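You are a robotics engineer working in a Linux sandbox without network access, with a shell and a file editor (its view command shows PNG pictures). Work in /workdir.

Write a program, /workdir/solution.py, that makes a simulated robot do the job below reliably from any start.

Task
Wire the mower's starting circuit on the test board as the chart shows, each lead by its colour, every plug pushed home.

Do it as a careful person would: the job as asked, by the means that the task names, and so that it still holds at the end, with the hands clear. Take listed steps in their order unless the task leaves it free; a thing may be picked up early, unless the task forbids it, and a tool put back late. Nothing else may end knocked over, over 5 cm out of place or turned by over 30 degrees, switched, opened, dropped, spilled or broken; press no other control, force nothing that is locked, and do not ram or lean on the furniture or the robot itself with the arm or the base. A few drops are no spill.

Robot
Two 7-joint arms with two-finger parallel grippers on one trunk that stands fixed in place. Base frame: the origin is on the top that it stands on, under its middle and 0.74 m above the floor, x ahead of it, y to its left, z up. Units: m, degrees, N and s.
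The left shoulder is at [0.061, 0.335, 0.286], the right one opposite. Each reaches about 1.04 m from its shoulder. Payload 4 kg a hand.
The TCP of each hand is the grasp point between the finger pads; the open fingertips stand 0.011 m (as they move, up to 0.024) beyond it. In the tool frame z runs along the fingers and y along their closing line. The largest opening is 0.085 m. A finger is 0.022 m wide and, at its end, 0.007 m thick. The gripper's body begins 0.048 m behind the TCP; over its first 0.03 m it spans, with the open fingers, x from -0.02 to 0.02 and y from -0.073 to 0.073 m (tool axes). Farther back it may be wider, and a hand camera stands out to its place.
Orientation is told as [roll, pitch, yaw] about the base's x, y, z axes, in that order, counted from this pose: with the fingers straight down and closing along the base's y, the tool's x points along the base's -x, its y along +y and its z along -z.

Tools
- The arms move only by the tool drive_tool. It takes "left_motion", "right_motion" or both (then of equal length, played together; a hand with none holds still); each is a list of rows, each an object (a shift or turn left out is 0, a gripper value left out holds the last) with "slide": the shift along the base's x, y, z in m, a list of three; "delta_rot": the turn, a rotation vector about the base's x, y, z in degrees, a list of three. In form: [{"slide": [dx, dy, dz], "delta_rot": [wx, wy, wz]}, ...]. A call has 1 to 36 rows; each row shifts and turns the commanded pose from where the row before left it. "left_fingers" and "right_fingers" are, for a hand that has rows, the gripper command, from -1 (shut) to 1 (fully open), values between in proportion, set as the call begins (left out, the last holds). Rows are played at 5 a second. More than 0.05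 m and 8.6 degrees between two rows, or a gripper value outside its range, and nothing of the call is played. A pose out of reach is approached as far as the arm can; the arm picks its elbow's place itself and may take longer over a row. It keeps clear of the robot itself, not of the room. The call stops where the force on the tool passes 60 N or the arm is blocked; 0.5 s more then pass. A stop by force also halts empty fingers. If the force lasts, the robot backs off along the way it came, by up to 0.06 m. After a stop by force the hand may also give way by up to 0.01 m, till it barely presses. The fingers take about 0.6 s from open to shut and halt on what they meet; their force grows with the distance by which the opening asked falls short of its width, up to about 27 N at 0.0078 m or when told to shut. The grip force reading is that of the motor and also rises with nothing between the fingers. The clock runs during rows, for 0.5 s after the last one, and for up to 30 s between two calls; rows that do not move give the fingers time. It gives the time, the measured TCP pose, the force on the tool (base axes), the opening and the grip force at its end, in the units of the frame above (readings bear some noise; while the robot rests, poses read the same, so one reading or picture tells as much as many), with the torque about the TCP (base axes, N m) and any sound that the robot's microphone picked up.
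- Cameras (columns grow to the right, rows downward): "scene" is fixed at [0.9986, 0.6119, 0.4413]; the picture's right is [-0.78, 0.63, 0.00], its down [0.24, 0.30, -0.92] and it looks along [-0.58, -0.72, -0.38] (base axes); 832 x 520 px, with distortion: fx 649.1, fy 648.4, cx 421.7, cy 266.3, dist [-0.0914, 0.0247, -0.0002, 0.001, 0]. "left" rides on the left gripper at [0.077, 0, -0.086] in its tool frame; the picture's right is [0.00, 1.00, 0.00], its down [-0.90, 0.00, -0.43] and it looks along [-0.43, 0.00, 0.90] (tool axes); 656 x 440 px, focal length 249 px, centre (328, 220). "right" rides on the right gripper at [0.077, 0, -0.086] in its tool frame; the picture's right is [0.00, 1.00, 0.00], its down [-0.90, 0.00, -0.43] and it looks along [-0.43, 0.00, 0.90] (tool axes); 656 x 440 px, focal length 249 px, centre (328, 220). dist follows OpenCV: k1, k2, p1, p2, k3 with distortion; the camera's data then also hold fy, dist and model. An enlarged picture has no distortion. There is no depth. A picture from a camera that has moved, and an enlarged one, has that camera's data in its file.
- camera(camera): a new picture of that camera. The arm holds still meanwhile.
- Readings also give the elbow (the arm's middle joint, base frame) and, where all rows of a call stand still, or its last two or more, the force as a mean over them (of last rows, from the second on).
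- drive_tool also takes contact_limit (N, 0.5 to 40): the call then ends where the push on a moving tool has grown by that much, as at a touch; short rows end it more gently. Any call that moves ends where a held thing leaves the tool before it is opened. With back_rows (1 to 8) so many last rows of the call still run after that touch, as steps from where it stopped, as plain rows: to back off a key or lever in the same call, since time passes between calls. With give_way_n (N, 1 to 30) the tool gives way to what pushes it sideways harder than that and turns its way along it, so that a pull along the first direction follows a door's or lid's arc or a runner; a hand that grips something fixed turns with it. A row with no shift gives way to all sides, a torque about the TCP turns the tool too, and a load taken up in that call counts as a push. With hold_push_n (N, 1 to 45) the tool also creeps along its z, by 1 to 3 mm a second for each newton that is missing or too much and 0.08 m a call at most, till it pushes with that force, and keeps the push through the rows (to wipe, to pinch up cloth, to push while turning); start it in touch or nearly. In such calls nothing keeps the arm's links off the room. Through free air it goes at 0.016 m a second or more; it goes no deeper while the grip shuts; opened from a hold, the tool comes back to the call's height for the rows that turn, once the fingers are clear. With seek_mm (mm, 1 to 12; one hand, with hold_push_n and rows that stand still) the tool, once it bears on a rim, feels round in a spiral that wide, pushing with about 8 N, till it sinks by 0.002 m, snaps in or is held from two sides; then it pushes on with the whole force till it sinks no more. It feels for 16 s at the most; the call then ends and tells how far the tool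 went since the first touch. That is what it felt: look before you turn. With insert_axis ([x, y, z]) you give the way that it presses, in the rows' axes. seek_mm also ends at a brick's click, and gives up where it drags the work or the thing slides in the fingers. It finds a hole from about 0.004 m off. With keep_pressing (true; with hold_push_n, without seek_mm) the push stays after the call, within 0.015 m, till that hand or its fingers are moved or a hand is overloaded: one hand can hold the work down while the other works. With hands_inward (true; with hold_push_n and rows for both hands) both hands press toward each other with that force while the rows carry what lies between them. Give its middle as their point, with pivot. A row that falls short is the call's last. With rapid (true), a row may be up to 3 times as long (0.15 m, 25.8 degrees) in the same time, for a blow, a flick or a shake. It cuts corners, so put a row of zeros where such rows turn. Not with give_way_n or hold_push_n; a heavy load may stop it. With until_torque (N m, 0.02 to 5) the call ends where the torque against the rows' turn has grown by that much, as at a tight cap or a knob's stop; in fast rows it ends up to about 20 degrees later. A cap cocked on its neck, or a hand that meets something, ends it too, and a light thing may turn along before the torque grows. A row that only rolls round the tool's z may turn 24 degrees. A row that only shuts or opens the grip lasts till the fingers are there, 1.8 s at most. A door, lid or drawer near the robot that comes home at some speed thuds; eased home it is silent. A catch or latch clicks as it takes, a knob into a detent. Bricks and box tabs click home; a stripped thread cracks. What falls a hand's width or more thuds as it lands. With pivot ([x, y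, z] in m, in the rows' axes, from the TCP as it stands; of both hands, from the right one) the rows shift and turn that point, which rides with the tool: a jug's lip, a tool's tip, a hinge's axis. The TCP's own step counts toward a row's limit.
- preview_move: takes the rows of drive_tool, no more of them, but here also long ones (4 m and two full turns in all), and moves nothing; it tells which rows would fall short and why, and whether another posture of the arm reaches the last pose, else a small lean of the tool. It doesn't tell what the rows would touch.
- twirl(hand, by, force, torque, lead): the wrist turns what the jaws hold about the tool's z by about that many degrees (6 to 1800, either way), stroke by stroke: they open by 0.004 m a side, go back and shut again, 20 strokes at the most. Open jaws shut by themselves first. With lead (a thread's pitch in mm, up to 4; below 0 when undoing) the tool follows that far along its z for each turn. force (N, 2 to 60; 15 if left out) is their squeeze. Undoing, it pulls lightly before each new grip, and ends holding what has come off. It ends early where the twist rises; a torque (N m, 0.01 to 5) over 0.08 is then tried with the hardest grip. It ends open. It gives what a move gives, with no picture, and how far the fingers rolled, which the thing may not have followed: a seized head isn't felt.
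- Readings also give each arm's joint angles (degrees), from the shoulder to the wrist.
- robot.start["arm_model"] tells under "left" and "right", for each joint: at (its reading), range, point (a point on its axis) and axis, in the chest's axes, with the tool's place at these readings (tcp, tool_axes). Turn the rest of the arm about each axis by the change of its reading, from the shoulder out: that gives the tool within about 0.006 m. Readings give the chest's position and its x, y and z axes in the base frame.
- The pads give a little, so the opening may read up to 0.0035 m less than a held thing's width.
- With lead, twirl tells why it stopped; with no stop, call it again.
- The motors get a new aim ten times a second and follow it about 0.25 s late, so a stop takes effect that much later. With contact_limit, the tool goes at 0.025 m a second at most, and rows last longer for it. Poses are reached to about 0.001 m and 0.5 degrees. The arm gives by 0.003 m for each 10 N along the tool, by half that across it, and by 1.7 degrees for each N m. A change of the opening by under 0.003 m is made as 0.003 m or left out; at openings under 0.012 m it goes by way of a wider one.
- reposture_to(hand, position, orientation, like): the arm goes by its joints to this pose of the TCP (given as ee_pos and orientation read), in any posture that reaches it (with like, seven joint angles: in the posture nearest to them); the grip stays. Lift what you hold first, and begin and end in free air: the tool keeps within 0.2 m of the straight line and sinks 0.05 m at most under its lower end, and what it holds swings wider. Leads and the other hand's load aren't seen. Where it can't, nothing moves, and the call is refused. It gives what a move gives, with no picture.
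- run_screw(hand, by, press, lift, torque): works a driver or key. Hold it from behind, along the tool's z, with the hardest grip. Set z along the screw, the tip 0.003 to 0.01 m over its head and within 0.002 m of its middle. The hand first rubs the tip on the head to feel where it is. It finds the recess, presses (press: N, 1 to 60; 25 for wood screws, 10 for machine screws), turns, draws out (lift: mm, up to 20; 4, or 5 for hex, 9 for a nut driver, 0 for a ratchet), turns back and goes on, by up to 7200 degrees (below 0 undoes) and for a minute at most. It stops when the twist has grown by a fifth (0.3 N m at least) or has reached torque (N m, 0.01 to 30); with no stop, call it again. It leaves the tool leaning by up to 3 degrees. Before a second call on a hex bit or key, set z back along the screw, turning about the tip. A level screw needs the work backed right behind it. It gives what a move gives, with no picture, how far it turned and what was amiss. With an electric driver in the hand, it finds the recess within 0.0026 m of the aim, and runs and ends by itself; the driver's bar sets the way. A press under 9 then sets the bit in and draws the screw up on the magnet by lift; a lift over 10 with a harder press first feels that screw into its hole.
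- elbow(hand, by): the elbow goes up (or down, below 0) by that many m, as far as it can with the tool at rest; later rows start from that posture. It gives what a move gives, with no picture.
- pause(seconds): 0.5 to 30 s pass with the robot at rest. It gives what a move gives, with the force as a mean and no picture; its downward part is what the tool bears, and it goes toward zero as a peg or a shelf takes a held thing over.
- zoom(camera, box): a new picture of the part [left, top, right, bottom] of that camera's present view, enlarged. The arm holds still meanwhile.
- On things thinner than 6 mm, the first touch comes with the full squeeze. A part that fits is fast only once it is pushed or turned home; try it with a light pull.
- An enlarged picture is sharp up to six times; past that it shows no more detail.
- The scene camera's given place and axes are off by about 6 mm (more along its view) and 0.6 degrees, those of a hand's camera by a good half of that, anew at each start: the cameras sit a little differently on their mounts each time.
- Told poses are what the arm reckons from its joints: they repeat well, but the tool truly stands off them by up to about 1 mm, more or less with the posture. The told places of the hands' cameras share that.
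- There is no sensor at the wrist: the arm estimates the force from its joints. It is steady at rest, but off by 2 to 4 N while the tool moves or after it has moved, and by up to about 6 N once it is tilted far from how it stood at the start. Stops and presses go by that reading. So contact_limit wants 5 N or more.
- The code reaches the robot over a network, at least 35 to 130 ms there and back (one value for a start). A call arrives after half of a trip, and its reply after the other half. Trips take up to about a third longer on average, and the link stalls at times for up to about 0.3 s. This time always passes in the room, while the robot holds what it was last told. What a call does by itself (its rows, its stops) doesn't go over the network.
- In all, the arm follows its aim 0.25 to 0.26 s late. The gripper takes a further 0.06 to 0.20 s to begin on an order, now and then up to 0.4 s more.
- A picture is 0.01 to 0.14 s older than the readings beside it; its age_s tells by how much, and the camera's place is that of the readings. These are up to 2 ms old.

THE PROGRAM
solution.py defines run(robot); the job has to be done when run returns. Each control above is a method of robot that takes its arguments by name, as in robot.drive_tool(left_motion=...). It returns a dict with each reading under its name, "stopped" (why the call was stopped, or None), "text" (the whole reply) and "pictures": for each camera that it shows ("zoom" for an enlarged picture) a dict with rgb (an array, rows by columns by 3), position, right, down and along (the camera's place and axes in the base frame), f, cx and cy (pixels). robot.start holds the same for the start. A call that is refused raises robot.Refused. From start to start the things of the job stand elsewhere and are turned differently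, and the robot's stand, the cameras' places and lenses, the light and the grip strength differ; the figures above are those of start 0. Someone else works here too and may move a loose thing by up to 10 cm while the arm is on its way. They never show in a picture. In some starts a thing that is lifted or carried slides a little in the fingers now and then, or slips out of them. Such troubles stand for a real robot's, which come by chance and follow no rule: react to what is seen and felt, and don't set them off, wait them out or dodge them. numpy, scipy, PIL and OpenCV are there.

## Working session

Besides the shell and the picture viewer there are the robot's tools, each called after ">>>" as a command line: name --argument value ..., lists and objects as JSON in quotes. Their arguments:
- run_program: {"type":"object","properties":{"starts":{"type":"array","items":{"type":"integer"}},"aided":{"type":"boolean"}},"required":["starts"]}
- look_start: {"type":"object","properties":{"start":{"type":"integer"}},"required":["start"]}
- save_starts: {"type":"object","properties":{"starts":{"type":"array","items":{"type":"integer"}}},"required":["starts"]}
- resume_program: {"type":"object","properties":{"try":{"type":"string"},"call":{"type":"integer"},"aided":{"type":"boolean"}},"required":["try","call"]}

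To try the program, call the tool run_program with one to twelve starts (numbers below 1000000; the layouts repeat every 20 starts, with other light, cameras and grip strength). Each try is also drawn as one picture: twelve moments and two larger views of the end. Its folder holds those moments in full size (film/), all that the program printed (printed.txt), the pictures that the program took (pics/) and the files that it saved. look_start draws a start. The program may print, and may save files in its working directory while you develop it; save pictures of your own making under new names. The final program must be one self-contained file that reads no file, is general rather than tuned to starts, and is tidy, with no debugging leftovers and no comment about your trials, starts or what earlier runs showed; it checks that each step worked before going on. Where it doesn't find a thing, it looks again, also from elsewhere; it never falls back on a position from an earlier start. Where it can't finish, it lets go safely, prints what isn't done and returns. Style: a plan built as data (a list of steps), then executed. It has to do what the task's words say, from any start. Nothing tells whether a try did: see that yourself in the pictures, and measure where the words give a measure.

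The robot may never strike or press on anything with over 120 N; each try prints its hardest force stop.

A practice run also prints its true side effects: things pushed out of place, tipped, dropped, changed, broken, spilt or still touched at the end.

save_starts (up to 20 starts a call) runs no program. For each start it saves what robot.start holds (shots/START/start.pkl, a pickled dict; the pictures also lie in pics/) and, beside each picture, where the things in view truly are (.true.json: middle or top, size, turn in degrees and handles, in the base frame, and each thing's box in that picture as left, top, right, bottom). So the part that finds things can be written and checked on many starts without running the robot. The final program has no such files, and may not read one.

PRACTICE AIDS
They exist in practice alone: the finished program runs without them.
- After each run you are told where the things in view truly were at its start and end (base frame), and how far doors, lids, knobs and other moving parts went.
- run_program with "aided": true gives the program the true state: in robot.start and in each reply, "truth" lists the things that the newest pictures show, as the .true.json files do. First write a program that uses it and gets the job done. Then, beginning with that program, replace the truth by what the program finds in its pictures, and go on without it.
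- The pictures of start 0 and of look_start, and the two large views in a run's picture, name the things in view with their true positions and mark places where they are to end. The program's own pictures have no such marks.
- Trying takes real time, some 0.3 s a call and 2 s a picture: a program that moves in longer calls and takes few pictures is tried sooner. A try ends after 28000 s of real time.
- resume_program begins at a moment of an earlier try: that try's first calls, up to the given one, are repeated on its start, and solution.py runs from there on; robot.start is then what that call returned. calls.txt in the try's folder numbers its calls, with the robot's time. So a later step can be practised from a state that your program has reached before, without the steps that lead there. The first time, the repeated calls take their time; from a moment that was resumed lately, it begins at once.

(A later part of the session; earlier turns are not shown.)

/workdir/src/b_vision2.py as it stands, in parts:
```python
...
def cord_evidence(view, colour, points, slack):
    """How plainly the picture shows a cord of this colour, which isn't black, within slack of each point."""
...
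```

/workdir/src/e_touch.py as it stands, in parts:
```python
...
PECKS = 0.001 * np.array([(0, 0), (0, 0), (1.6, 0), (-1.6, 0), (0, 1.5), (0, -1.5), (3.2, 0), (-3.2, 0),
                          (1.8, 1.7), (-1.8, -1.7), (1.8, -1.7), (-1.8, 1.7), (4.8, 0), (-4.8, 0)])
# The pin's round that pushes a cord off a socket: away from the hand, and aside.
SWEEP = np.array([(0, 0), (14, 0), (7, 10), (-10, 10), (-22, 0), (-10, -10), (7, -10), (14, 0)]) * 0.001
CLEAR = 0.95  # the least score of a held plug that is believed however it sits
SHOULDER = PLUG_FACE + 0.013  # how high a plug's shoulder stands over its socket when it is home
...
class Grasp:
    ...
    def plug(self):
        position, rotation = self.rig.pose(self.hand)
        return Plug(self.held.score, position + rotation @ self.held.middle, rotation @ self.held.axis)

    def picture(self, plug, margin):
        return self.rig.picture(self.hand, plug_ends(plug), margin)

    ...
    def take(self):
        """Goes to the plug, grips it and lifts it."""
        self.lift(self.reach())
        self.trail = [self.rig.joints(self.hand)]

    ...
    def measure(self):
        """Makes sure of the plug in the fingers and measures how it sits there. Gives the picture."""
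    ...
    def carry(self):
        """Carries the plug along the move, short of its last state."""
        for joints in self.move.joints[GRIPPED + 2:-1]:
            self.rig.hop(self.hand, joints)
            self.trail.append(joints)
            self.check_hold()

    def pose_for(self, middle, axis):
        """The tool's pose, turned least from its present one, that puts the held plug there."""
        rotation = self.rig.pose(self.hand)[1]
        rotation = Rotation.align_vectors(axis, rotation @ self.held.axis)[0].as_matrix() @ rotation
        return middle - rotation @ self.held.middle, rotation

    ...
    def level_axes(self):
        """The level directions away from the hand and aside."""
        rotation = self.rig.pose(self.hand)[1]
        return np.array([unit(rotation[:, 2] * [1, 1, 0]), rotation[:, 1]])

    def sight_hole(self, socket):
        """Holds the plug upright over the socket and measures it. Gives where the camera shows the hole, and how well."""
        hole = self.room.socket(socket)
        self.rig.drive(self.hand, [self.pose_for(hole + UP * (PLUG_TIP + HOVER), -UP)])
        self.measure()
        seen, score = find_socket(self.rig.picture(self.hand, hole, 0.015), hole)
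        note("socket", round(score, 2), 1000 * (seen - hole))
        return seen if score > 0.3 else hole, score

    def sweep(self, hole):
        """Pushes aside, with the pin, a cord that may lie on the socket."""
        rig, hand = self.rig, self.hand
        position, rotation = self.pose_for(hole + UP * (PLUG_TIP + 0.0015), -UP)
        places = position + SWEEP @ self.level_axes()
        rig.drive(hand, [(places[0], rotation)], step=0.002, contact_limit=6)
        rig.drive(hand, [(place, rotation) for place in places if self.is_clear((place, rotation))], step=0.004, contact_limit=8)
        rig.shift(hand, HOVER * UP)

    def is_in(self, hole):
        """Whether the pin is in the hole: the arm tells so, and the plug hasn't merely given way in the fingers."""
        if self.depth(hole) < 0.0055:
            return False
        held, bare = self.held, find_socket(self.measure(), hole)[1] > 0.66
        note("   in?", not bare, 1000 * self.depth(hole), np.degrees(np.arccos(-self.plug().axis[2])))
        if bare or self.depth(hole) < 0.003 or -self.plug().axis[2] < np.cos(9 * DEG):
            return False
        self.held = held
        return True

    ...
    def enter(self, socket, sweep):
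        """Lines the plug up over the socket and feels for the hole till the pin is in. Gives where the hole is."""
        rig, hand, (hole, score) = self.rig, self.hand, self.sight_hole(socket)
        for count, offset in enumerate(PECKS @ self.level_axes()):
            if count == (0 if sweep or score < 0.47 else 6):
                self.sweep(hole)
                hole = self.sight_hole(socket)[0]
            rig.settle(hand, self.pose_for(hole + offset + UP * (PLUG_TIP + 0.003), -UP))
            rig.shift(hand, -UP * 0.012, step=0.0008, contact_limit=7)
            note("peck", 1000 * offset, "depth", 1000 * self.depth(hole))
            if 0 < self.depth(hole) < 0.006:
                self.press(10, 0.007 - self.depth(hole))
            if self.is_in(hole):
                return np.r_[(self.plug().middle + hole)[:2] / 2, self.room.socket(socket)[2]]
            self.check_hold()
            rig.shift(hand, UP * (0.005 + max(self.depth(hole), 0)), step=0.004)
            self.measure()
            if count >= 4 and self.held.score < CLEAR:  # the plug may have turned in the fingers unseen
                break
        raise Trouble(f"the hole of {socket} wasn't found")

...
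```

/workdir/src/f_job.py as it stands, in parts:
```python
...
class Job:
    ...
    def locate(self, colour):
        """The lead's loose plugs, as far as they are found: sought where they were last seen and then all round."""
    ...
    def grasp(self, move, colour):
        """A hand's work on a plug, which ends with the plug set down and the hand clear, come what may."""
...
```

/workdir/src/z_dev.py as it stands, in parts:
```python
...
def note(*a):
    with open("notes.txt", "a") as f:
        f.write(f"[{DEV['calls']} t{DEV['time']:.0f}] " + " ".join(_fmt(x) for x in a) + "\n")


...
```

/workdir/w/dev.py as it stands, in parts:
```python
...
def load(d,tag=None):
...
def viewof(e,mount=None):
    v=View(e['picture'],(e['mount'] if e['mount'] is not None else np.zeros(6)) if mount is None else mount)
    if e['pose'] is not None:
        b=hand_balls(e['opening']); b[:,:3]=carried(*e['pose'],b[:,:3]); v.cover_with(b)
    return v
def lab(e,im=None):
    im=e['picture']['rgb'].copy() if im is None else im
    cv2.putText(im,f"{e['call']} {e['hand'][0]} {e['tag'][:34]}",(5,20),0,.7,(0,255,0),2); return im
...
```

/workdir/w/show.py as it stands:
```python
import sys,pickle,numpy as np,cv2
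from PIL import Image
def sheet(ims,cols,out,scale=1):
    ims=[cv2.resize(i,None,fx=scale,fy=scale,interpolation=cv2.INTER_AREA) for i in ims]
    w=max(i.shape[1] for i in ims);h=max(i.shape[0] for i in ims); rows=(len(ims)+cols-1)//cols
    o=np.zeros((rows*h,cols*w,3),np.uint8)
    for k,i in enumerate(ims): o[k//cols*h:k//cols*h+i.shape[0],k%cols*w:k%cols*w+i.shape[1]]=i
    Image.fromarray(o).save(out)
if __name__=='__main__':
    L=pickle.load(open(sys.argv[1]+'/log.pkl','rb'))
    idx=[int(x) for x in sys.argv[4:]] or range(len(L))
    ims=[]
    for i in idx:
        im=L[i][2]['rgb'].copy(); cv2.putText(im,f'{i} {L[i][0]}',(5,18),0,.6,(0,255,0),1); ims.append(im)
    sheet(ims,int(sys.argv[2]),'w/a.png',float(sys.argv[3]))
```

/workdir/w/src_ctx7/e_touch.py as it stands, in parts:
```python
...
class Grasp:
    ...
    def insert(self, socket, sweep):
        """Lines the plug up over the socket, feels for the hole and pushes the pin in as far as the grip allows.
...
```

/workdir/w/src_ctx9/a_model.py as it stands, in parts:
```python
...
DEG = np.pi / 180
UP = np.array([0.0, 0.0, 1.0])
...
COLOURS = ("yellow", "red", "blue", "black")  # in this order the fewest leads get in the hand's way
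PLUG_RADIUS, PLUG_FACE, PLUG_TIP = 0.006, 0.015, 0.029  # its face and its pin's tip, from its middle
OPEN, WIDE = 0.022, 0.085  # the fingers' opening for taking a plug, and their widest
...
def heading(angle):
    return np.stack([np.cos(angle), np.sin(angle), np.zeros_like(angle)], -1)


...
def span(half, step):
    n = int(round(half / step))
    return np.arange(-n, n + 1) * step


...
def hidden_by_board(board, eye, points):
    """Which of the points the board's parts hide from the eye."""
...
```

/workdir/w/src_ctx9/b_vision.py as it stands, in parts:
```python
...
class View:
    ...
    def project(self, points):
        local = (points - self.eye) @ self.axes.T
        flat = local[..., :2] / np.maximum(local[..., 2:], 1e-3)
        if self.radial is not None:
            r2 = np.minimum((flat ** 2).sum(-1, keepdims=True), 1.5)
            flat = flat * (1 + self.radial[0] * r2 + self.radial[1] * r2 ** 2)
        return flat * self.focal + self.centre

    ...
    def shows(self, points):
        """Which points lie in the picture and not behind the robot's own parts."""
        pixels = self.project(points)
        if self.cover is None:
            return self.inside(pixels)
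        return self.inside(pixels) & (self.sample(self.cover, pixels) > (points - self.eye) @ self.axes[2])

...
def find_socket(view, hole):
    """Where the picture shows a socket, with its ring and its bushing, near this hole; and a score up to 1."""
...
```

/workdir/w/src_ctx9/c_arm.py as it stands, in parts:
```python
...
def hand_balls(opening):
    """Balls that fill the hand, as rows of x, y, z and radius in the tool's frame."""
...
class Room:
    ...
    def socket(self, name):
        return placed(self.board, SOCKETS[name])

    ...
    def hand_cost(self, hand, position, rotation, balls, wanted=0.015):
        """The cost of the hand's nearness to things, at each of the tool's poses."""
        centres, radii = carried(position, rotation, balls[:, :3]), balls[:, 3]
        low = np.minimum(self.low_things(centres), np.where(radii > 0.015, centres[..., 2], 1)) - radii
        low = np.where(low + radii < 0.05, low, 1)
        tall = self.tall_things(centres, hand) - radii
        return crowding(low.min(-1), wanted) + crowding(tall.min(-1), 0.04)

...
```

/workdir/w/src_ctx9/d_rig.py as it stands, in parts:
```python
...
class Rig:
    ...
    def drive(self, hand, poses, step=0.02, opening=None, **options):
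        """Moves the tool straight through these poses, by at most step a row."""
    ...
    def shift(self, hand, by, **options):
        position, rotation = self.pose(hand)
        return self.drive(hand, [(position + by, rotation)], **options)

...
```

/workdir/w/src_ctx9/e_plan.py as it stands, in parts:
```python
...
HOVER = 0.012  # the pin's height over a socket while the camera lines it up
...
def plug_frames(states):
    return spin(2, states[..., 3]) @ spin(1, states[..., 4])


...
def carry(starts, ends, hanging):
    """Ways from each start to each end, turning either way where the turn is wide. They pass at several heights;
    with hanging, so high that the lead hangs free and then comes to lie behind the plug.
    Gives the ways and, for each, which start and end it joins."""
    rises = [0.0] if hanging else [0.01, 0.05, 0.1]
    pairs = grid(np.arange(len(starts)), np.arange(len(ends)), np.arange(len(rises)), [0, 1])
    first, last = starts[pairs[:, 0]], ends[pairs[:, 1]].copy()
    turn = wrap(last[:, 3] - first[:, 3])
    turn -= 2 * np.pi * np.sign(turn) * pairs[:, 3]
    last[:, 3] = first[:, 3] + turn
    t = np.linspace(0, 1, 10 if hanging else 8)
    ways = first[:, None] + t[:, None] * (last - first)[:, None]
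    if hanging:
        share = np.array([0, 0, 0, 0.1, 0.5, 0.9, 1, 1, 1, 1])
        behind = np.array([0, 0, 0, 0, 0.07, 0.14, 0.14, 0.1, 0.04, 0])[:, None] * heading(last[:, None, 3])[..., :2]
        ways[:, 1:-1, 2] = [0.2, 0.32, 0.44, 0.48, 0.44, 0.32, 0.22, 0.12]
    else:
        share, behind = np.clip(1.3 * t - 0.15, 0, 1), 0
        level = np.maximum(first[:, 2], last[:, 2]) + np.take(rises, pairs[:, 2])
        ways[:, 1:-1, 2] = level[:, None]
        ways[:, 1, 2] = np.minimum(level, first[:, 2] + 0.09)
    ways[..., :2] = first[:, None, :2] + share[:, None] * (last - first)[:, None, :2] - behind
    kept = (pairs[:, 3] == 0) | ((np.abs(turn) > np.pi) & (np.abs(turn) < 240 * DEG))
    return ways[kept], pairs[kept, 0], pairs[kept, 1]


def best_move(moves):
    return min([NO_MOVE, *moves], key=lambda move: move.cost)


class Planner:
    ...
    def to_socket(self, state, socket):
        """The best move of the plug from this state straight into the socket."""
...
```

```bash
cd /workdir; python3 - <<'E'
p='src/e_touch.py'; s=open(p).read()
old=s[s.index('    def sight_hole('):s.index('    def is_in(')]
new='''    def sight_hole(self, socket):
        """Holds the plug upright over the socket and measures it. Gives where the camera shows the hole,
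        and whether it shows another lead's cord on the socket; a yellow one wouldn't show on brass."""
        hole = self.room.socket(socket)
        self.rig.drive(self.hand, [self.pose_for(hole + UP * (PLUG_TIP + HOVER), -UP)])
        self.measure()
        view = self.rig.picture(self.hand, hole, 0.015)
        seen, score = find_socket(view, hole)
        colours = set(COLOURS) - {"black", self.colour, "yellow" if "solenoid" in socket else None}
        disc = hole + 0.002 * UP + np.linspace(0.002, 0.007, 6)[:, None, None] * heading(np.arange(24) * 15 * DEG)
        cord = max(np.percentile(cord_evidence(view, colour, disc, 0), 92) for colour in colours)
        note("socket", round(score, 2), 1000 * (seen - hole), "cord", cord)
        return seen if score > 0.3 else hole, cord > 0.25

    def sweep(self, hole):
        """Pushes a cord off the socket with the pin, which goes round it as widely as there is room."""
        rig, hand = self.rig, self.hand
        position, rotation = self.pose_for(hole + UP * (PLUG_TIP + 0.0015), -UP)
        balls = np.r_[hand_balls(OPEN), [[*self.held.middle + PLUG_FACE * self.held.axis, 0.01]]]
        places = position + heading(np.arange(13) * 30 * DEG)[:, None] * np.linspace(0, 0.03, 6)[:, None]
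        clear = np.cumprod(np.isfinite(self.room.hand_cost(hand, places, rotation, balls)), 1)
        rig.drive(hand, [(position, rotation)], step=0.002, contact_limit=6)
        rig.drive(hand, [(way[count], rotation) for way, count in zip(places, clear[:, 1:].sum(1))], step=0.005, contact_limit=8)
        note("swept", clear.sum(1))
        rig.shift(hand, HOVER * UP)

'''
s=s.replace(old,new)
s=s.replace('''# The pin's round that pushes a cord off a socket: away from the hand, and aside.
SWEEP = np.array([(0, 0), (14, 0), (7, 10), (-10, 10), (-22, 0), (-10, -10), (7, -10), (14, 0)]) * 0.001
''','')
s=s.replace('''        rig, hand, (hole, score) = self.rig, self.hand, self.sight_hole(socket)
        for count, offset in enumerate(PECKS @ self.level_axes()):
            if count == (0 if sweep or score < 0.47 else 6):
                self.sweep(hole)
                hole = self.sight_hole(socket)[0]
''','''        rig, hand, (hole, covered) = self.rig, self.hand, self.sight_hole(socket)
        for count, offset in enumerate(PECKS @ self.level_axes()):
            if count == (0 if sweep else 6) or covered:
                self.sweep(hole)
                hole, covered = self.sight_hole(socket)[0], False
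''')
open(p,'w').write(s)
E
cat > exp.py <<'E'
colour="red"; socket="battery +"
plugs=job.locate(colour)
tasks=[t for t in job.tasks(colour,plugs) if t[1]==socket]
move=best_move(t[2].to_socket(t[0],socket) for t in tasks)
with job.grasp(move,colour) as g:
    g.take(); g.carry()
    for k in range(3):
        hole,cov=g.sight_hole(socket); print(cov)
        if not cov: break
        g.sweep(hole)
    g.held=None; g.near=False
E
python3 build.py dev; rm scan.txt
```

```text
(no output)
```

>>> resume_program --try "025_start414" --call 339 --aided true

```text
start 414: the program ran to its end; ended at 681 s after 34 calls; force stops 0; side effects: tb red lead a is still touched; tb yellow lead is still touched; picture: runs/029_start414/film.png
truly, at the start (base frame, m): red lead middle [0.158, -0.863, 0.003]; red plug middle [0.272, -0.915, 0.006], turned 77.0 degrees; red plug middle [0.283, -0.868, 0.006], turned 77.0 degrees; blue lead middle [0.098, -0.168, 0.003]; blue plug middle [0.204, -0.163, 0.006], turned 106.0 degrees; blue plug middle [0.19, -0.117, 0.006], turned 106.0 degrees; black lead middle [0.246, -0.781, 0.003]; black plug middle [0.368, -0.806, 0.006], turned 89.0 degrees; black plug middle [0.369, -0.758, 0.006], turned 89.0 degrees; yellow lead middle [0.246, -0.144, 0.003]; yellow plug middle [0.364, -0.123, 0.006], turned 112.0 degrees; yellow plug middle [0.347, -0.078, 0.006], turned 112.0 degrees; rusty rewind spring middle [0.332, 0.09, 0.006], turned 90.0 degrees; yellow scrap tray middle [0.142, 0.06, 0.014], turned 90.0 degrees; wiring chart middle [-0.098, -0.599, 0.133], turned 88.0 degrees; rope reel middle [0.212, 0.21, 0.014], turned 90.0 degrees
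truly, at the end (base frame, m): red lead middle [0.147, -0.694, 0.073]; red plug middle [0.16, -0.601, 0.134], turned 103.0 degrees; red plug middle [0.267, -0.822, 0.006], turned -139.0 degrees; blue lead middle [0.413, -0.129, -0.053]; blue plug middle [0.43, -0.134, -0.209], turned 161.0 degrees; blue plug middle [0.289, -0.084, 0.006], turned -108.0 degrees; black lead middle [0.246, -0.78, 0.003]; black plug middle [0.368, -0.805, 0.006], turned 88.0 degrees; black plug middle [0.369, -0.758, 0.006], turned 89.0 degrees; yellow lead middle [0.169, -0.556, 0.113]; yellow plug middle [0.266, -0.588, 0.063], turned -41.0 degrees; yellow plug middle [0.156, -0.446, 0.083], turned -172.0 degrees; wiring chart middle [-0.098, -0.599, 0.133], turned 88.0 degrees
True
False
```

```bash
cd /workdir; python3 - <<'E'
import sys; sys.path.insert(0,'w')
from dev import *
L=load('runs/025_start414')
last=None
for e in L:
    if e['call']>345: break
    T=[t['centre'] for t in e['truth'] or [] if t['name']=='blue plug']; Y=[t['centre'] for t in e['truth'] or [] if t['name']=='yellow plug']
    if (T,Y)!=last and len(T)==2: print(e['call'],e['tag'][:14],T,Y)
    last=(T,Y)
ims=[lab(e) for e in L if e['tag'].startswith('search') and e['picture']['f']<260 and e['call']<345]
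sheet(ims,4,'w/a.png',0.6)
E
grep -E "option|\] move" runs/025_start414/notes.txt | head -40 | cut -c1-170
```

```text
3 find_board/run [[0.204, -0.163, 0.006], [0.19, -0.117, 0.006]] [[0.364, -0.123, 0.006], [0.347, -0.078, 0.006]]
89 measure [[0.204, -0.163, 0.006], [0.19, -0.117, 0.006]] [[0.364, -0.123, 0.006], [0.346, -0.079, 0.046]]
104 search/locate [[0.43, -0.134, -0.209], [0.289, -0.084, 0.006]] [[0.148, -0.278, 0.012], [0.359, -0.181, 0.007]]
154 measure [[0.43, -0.134, -0.209], [0.289, -0.084, 0.006]] [[0.148, -0.278, 0.012], [0.36, -0.18, 0.047]]
169 search/locate [[0.43, -0.134, -0.209], [0.289, -0.084, 0.006]] [[0.356, -0.311, 0.012], [0.372, -0.568, 0.006]]
205 measure [[0.43, -0.134, -0.209], [0.289, -0.084, 0.006]] [[0.356, -0.311, 0.052], [0.372, -0.567, 0.006]]
214 measure [[0.43, -0.134, -0.209], [0.289, -0.084, 0.006]] [[0.267, -0.587, 0.093], [0.37, -0.571, 0.007]]
220 measure [[0.43, -0.134, -0.209], [0.289, -0.084, 0.006]] [[0.266, -0.587, 0.07], [0.37, -0.571, 0.007]]
251 dev_seated/adv [[0.43, -0.134, -0.209], [0.289, -0.084, 0.006]] [[0.266, -0.588, 0.063], [0.37, -0.571, 0.007]]
279 search/locate [[0.43, -0.134, -0.209], [0.289, -0.084, 0.006]] [[0.266, -0.588, 0.063], [0.371, -0.573, 0.007]]
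302 measure [[0.43, -0.134, -0.209], [0.289, -0.084, 0.006]] [[0.266, -0.588, 0.063], [0.371, -0.573, 0.047]]
311 measure [[0.43, -0.134, -0.209], [0.289, -0.084, 0.006]] [[0.266, -0.588, 0.063], [0.156, -0.447, 0.109]]
315 measure [[0.43, -0.134, -0.209], [0.289, -0.084, 0.006]] [[0.266, -0.588, 0.063], [0.156, -0.446, 0.091]]
339 dev_seated/adv [[0.43, -0.134, -0.209], [0.289, -0.084, 0.006]] [[0.266, -0.588, 0.063], [0.156, -0.446, 0.083]]
[77 t159]    option solenoid COIL True 11.1 2.8 left
[77 t159] move right 2.8 [0.343, -0.08, 0.006, 21.0, -1.0, 0.0, 0.0, 0.0] [0.352, -0.179, 0.006, 15.0, 0.0, 0.0, 0.0, 0.0]
[142 t267]    option solenoid COIL True 17.2 1 left
[142 t267] move right 2.1 [0.356, -0.18, 0.006, -17.0, 4.0, 0.0, 180.0, 0.0] [0.373, -0.579, 0.006, -90.0, 0.0, 0.0, 180.0, 0.0]
[180 t337]    option switch START True 2.5 inf None
[180 t337]    option solenoid COIL True 7.2 inf None
[180 t337]    option solenoid COIL True 16 1.4 right
[180 t337]    option switch START False 2.5 2.8 left
[180 t337] move left 2.8 [0.356, -0.305, 0.006, -25.0, 1.0, 0.0, 180.0, 0.0] [0.312, -0.199, 0.006, 114.0, 0.0, 0.0, 180.0, 0.0]
[189 t369]    option switch START True 2.5 1.6 right
[189 t369] move right 1.6 [0.353, -0.311, 0.013, 1.0, 24.0, 23.0, 180.0, 0.0] [0.266, -0.588, 0.074, 60.0, 90.0, 23.0, 180.0, 0.0]
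[255 t473]    option solenoid COIL True 0 inf None
[255 t473]    option solenoid COIL False 0 2.9 right
[255 t473] move right 2.9 [0.305, -0.561, 0.018, 10.0, 1.0, -40.0, 180.0, 0.0] [0.392, -0.379, 0.006, 89.0, 0.0, -40.0, 180.0, 0.0]
[281 t520]    option solenoid COIL True 0 2.8 right
[281 t520] move right 2.8 [0.367, -0.571, 0.006, -28.0, -4.0, 15.0, 180.0, 0.0] [0.156, -0.446, 0.094, -30.0, 90.0, 15.0, 180.0, 0.0]
[289 t540]    option solenoid COIL True 0 1.9 right
[289 t540] move right 1.9 [0.368, -0.571, 0.007, -21.0, 8.0, 23.0, 180.0, 0.0] [0.156, -0.446, 0.094, -0.0, 90.0, 23.0, 180.0, 0.0]
[345 t632]    option battery + True 1.2 1.1 right
[345 t632] move right 1.1 [0.268, -0.914, 0.006, -13.0, -3.0, 30.0, 180.0, 0.0] [0.161, -0.601, 0.12, 15.0, 90.0, 30.0, 180.0, 0.0]
[403 t727]    option solenoid IN True 0 1.2 right
[403 t727] move right 1.2 [0.262, -0.818, 0.006, -39.0, -0.0, 30.0, 180.0, 0.0] [0.156, -0.4, 0.094, 0.0, 90.0, 30.0, 180.0, 0.0]
[502 t882]    option solenoid OUT True 4.5 1.4 left
[502 t882] move left 1.4 [0.292, -0.085, 0.006, 162.0, -3.0, 30.0, 180.0, 0.0] [0.156, -0.354, 0.094, 45.0, 90.0, 30.0, 180.0, 0.0]
[589 t1026]    option motor + True 0 inf None
[589 t1026]    option motor + False 0 3.7 left
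[589 t1026] move left 3.7 [0.344, -0.37, 0.006, 56.0, 1.0, -40.0, 180.0, 0.0] [0.292, -0.219, 0.006, 30.0, 0.0, -40.0, 180.0, 0.0]
[595 t1042]    option motor + True 0 inf None
[595 t1042]    option motor + False 0 3.2 left
[595 t1042] move left 3.2 [0.342, -0.369, 0.013, 57.0, 12.0, -40.0, 180.0, 0.0] [0.292, -0.219, 0.006, 30.0, 0.0, -40.0, 180.0, 0.0]
[601 t1053]    option motor + True 0 inf None
[601 t1053]    option motor + False 0 3.3 left
[601 t1053] move left 3.3 [0.342, -0.369, 0.012, 51.0, 3.0, -40.0, 180.0, 0.0] [0.292, -0.219, 0.006, 30.0, 0.0, -40.0, 180.0, 0.0]
[629 t1099]    option motor + True 0 2.6 left
[629 t1099] move left 2.6 [0.278, -0.24, 0.006, 63.0, 4.0, 23.0, 180.0, 0.0045000000000000005] [0.266, -0.447, 0.074, 60.0, 90.0, 23.0, 180.0, 0.0045000000000000005]
[750 t1278]    option motor + True 0 3.3 left
[750 t1278] move left 3.3 [0.279, -0.239, 0.006, 55.0, -1.0, 15.0, 180.0, 0.007] [0.266, -0.447, 0.074, 60.0, 90.0, 15.0, 180.0, 0.007]
[756 t1287]    option motor + True 0 3 left
[756 t1287] move left 3 [0.279, -0.239, 0.009, 62.0, 8.0, 30.0, 180.0, 0.0035] [0.266, -0.447, 0.074, 60.0, 90.0, 30.0, 180.0, 0.0035]
[811 t1387] move right 0.1 [0.266, -0.447, 0.081, 270.0, 90.0, 60.0, 180.0, 0.0] [0.266, -0.447, 0.081, 270.0, 90.0, 60.0, 180.0, 0.0]
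```

View /workdir/w/a.png

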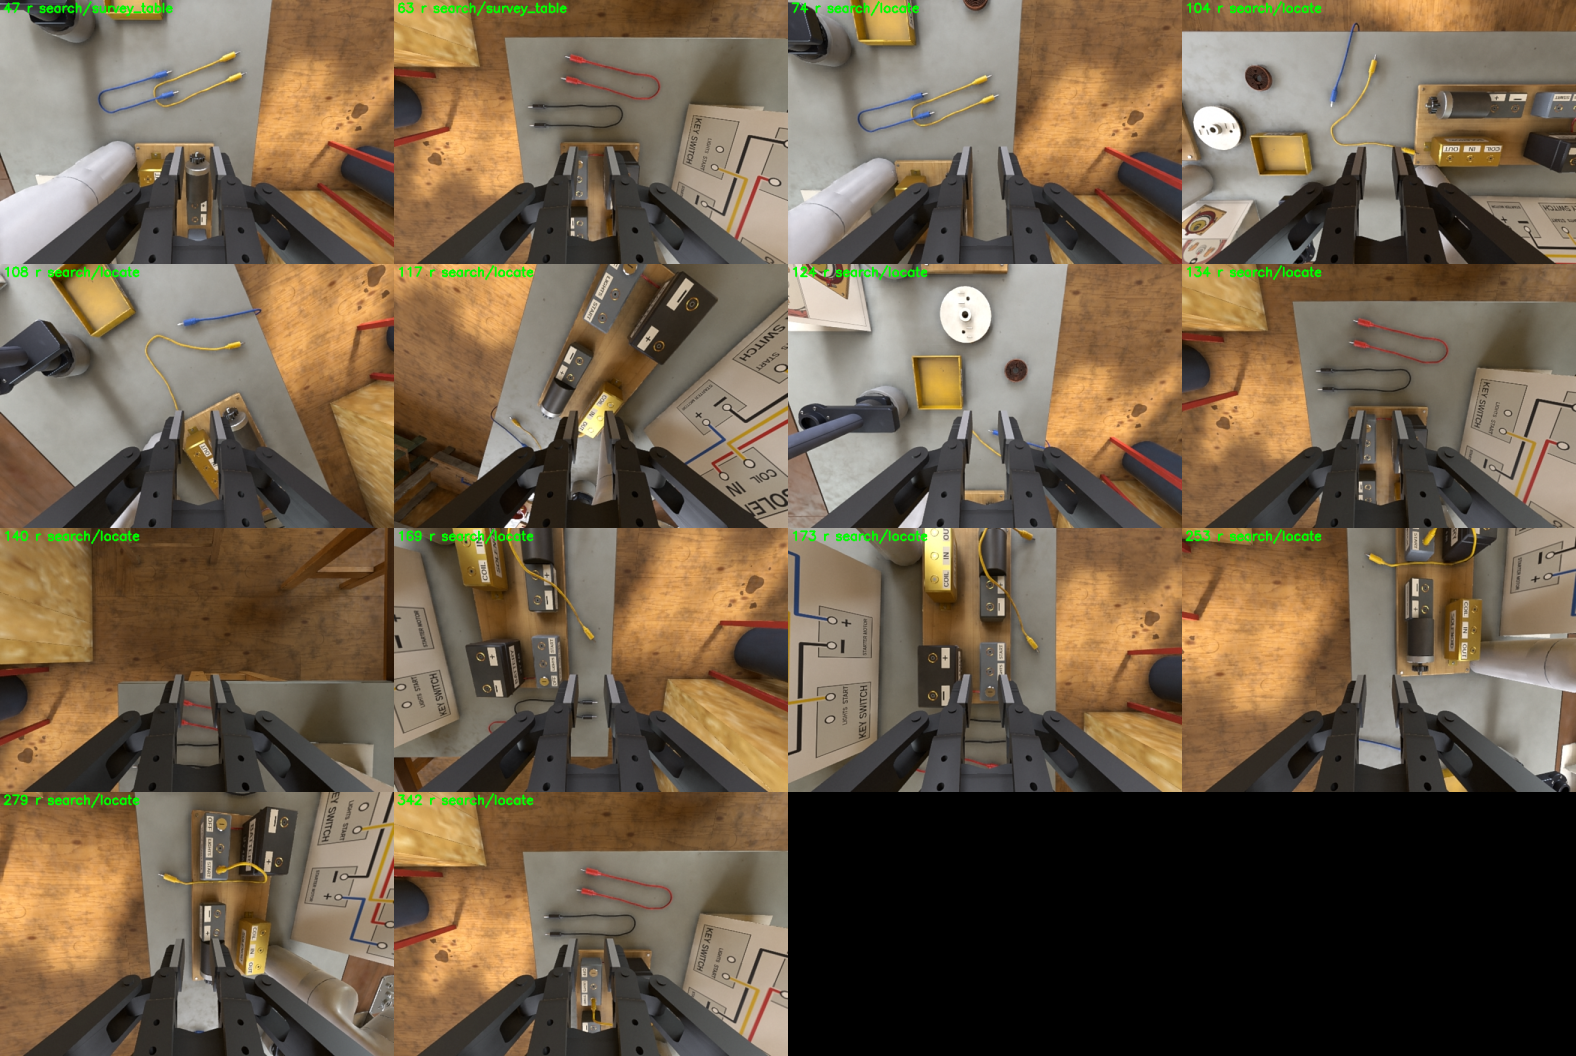

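```bash
cd /workdir; ls shots | tr '\n' ' '; python3 - <<'E'
import sys,json; sys.path.insert(0,'w')
from dev import *
ims=[]
col={'red':(255,0,0),'blue':(0,0,255),'black':(0,0,0),'yellow':(220,180,0)}
for k in range(20):
    T={}
    for f in glob.glob(f'shots/{k}/pics/*.true.json'):
        j=json.load(open(f)); j=j['things'] if isinstance(j,dict) and 'things' in j else j
        for t in j: T[(t['name'],tuple(t.get('centre',[0])))]=t
    im=np.full((330,640,3),255,np.uint8)
    P=lambda p:(int(((p[1]-y0)+0.64)*500),int((p[0]-x0+0.33)*500))
    A=k in (0,1,3,4,11,12,13); x0=0.413 if A else 0.213; y0={12:0,15:-.399,16:-.399,18:-.399,17:-.449,19:-.449}.get(k,-0.099 if A else -0.499)
    cv2.rectangle(im,P((x0-.105,y0-.21)),P((x0+.105,y0+.21)),(150,100,50),1); cv2.line(im,P((x0+.215,-2)),P((x0+.215,2)),(0,0,0),1)
    for c in col:
        ps=[t for t in T.values() if t['name']==c+' plug']
        if len(ps)==2:
            h=heading(np.array((ps[0]['yaw']-90)*DEG)); L={'yellow':.179,'red':.2,'blue':.144,'black':.205}[c]+.19; back=(L-.075)/2+0.0
            a,b=[np.array(p['centre']) for p in ps]
            pts=[a+.025*h,a-back*h,(a+b)/2-(back+.022)*h,b-back*h,b+.025*h]
            cv2.polylines(im,[np.array([P(p) for p in pts])],False,col[c],2,cv2.LINE_AA)
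            for p in (a,b): cv2.line(im,P(p+.011*h),P(p-.017*h),col[c],6)
    for t in T.values():
        if 'plug' not in t['name'] and 'lead' not in t['name'] and 'centre' in t: cv2.circle(im,P(t['centre']),6,(0,150,0),-1)
    cv2.putText(im,str(k),(300,30),0,1,(0,150,0),2); ims.append(im)
sheet(ims,4,'w/a.png',0.65)
E
```

```text
0 1 10 11 12 13 14 15 16 17 18 19 2 20 21 22 23 24 25 26 27 28 29 3 30 31 32 33 34 35 36 37 38 39 4 5 6 7 8 9 
```

View /workdir/w/a.png

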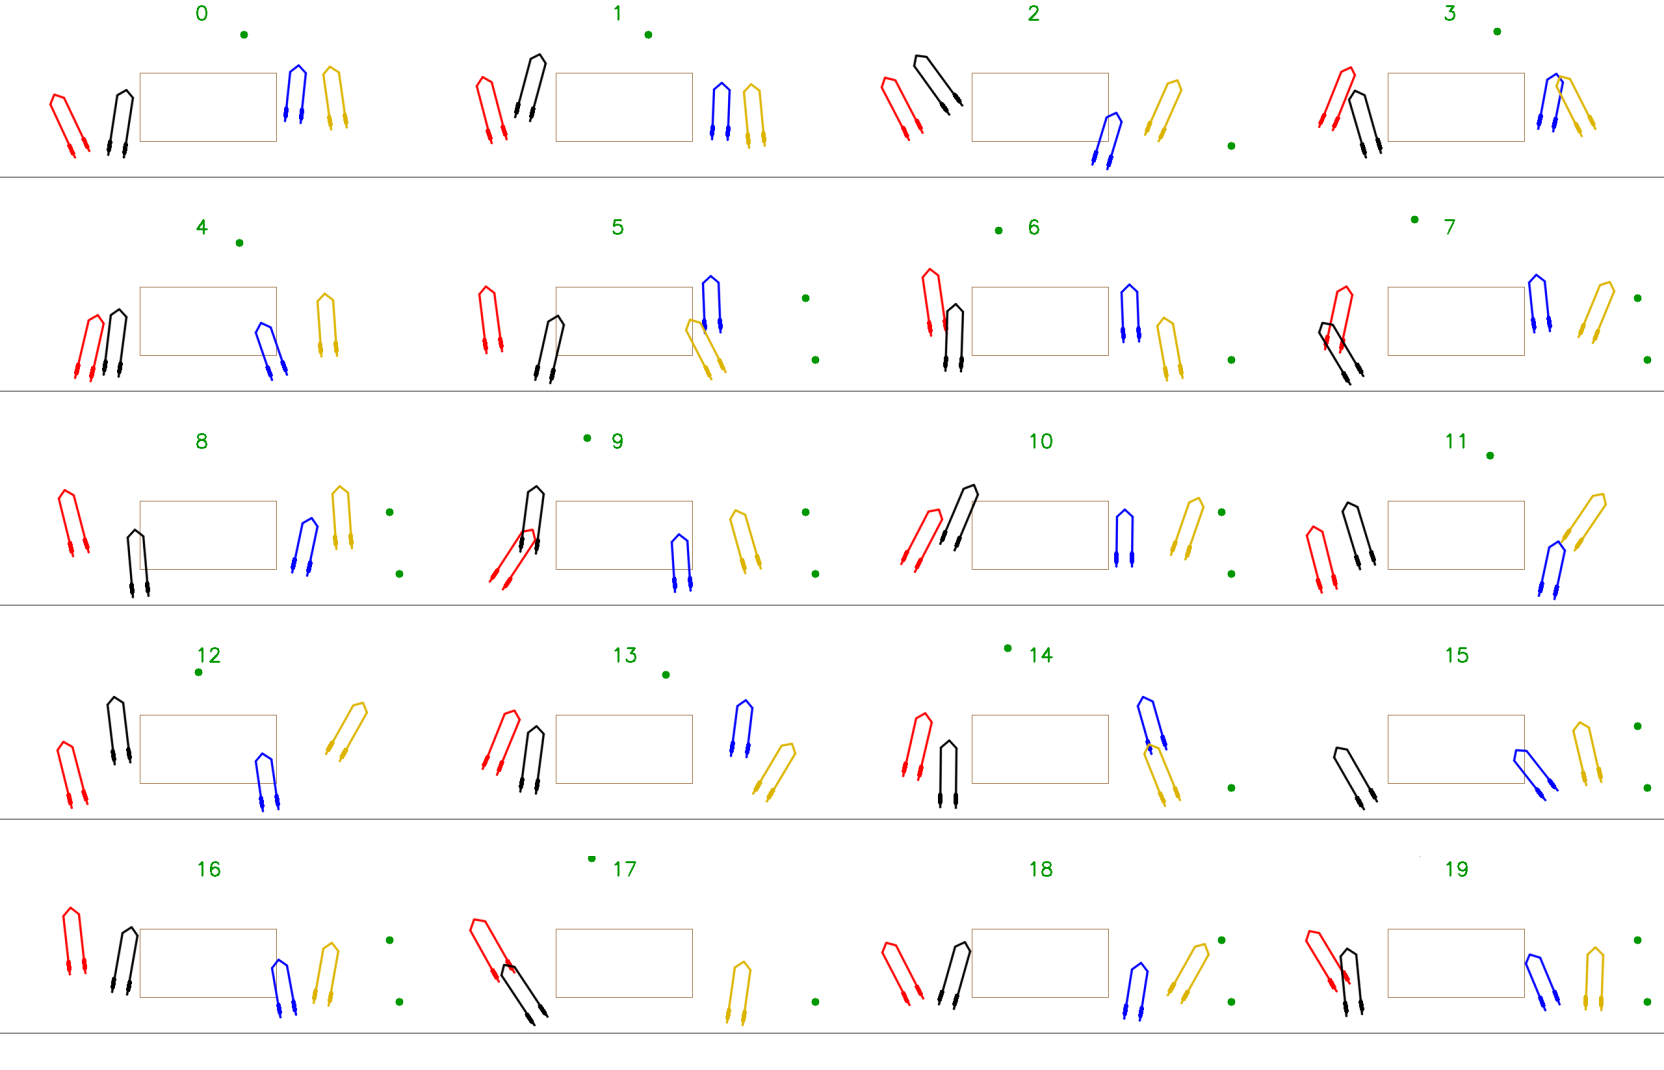

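```bash
cd /workdir; python3 - <<'E'
p='src/e_plan.py'; s=open(p).read()
old='''        behind = np.array([0, 0, 0, 0, 0.07, 0.14, 0.14, 0.1, 0.04, 0])[:, None] * heading(last[:, None, 3])[..., :2]
'''
new='''        behind = sum(np.array(backs)[:, None] * plug_frames(states[:, None])[..., :2, 0] for states, backs in (
            (first, [0, 0.06, 0.1, 0.1, 0.05, 0, 0, 0, 0, 0]), (last, [0, 0, 0, 0, 0.07, 0.14, 0.14, 0.1, 0.04, 0])))
'''
assert old in s
s=s.replace(old,new).replace("with hanging, so high that the lead hangs free and then comes to lie behind the plug.","with hanging, up over the lead's own middle, so high that it hangs free and then comes to lie behind the plug.")
open(p,'w').write(s)
E
cat > w/coltest.py <<'E'
import sys; sys.path.insert(0,'/workdir/w')
from dev import *
L=[e for e in load(sys.argv[1]) if e['hand']!='scene']
print([(e['call'],e['picture']['f']) for e in L])
V=[viewof(e) for e in L]
ax=np.array([0.061,-0.335,0])
ims=[e['picture']['rgb'].copy() for e in L]
for r in np.arange(0.044,0.085,0.004):
    P=ax+r*heading(span(100*DEG,2*DEG))[:,None]+np.arange(0.02,0.28,0.002)[:,None]*UP
    out=[]
    for c in ('red','yellow','blue'):
        E=np.array([cord_evidence(v,c,P,0.001) for v in V])
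        seen=np.array([v.shows(P)&(((v.eye-P)*(P-ax))[...,:2].sum(-1)>0)&~hidden_by_board(L[0]['board'],v.eye,P) for v in V])
        m=np.where(seen,E,9).min(0)*(seen.sum(0)>=3)
        i=np.unravel_index(m.argmax(),m.shape); out.append(f"{c} {m.max():.2f} n{(m>0.3).sum()} {P[i].round(3)} {seen[:,i[0],i[1]].sum()}")
    print(round(r,3),*out)
for im,v in zip(ims,V):
    for z in (0.03,0.1,0.15,0.2,0.25):
        P=ax+0.047*heading(np.arange(60)*6*DEG)+z*UP
        for p in v.project(P): cv2.circle(im,tuple(int(x) for x in p),1,(0,255,0),-1)
sheet(ims,2,'/workdir/w/a.png',1.1)
E
python3 w/coltest.py runs/026_start416
```

```text
[(634, 541.5), (636, 525.2), (641, 473.7), (643, 575.8)]
0.044 red 0.02 n0 [ 0.105 -0.337  0.024] 3 yellow 0.05 n0 [ 0.105 -0.341  0.036] 3 blue 0.00 n0 [ 0.053 -0.378  0.02 ] 2
0.048 red 0.02 n0 [ 0.109 -0.338  0.038] 3 yellow 0.05 n0 [ 0.109 -0.338  0.022] 3 blue 0.00 n0 [ 0.053 -0.382  0.02 ] 2
0.052 red 0.01 n0 [ 0.11  -0.353  0.02 ] 3 yellow 0.04 n0 [ 0.098 -0.371  0.02 ] 3 blue 0.00 n0 [ 0.052 -0.386  0.02 ] 2
0.056 red 0.03 n0 [ 0.086 -0.385  0.156] 3 yellow 0.05 n0 [ 0.103 -0.372  0.052] 4 blue 0.00 n0 [ 0.051 -0.39   0.02 ] 2
0.06 red 0.41 n4 [ 0.087 -0.389  0.16 ] 3 yellow 0.04 n0 [ 0.107 -0.374  0.06 ] 4 blue 0.00 n0 [ 0.051 -0.394  0.02 ] 2
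0.064 red 0.48 n6 [ 0.091 -0.392  0.154] 3 yellow 0.04 n0 [ 0.111 -0.374  0.038] 3 blue 0.00 n0 [ 0.05  -0.398  0.02 ] 2
0.068 red 0.62 n40 [ 0.119 -0.371  0.146] 4 yellow 0.03 n0 [ 0.113 -0.379  0.048] 4 blue 0.00 n0 [ 0.049 -0.402  0.02 ] 2
0.072 red 0.64 n108 [ 0.132 -0.348  0.144] 4 yellow 0.03 n0 [ 0.133 -0.34   0.066] 3 blue 0.00 n0 [ 0.048 -0.406  0.02 ] 2
0.076 red 0.66 n147 [ 0.136 -0.346  0.148] 4 yellow 0.05 n0 [ 0.137 -0.33   0.074] 3 blue 0.00 n0 [ 0.048 -0.41   0.02 ] 2
0.08 red 0.86 n81 [ 0.103 -0.403  0.146] 3 yellow 0.17 n0 [ 0.141 -0.332  0.098] 3 blue 0.00 n0 [ 0.047 -0.414  0.02 ] 2
0.084 red 0.61 n45 [ 0.106 -0.406  0.148] 3 yellow 0.43 n4 [ 0.145 -0.332  0.102] 3 blue 0.00 n0 [ 0.046 -0.418  0.02 ] 2
```

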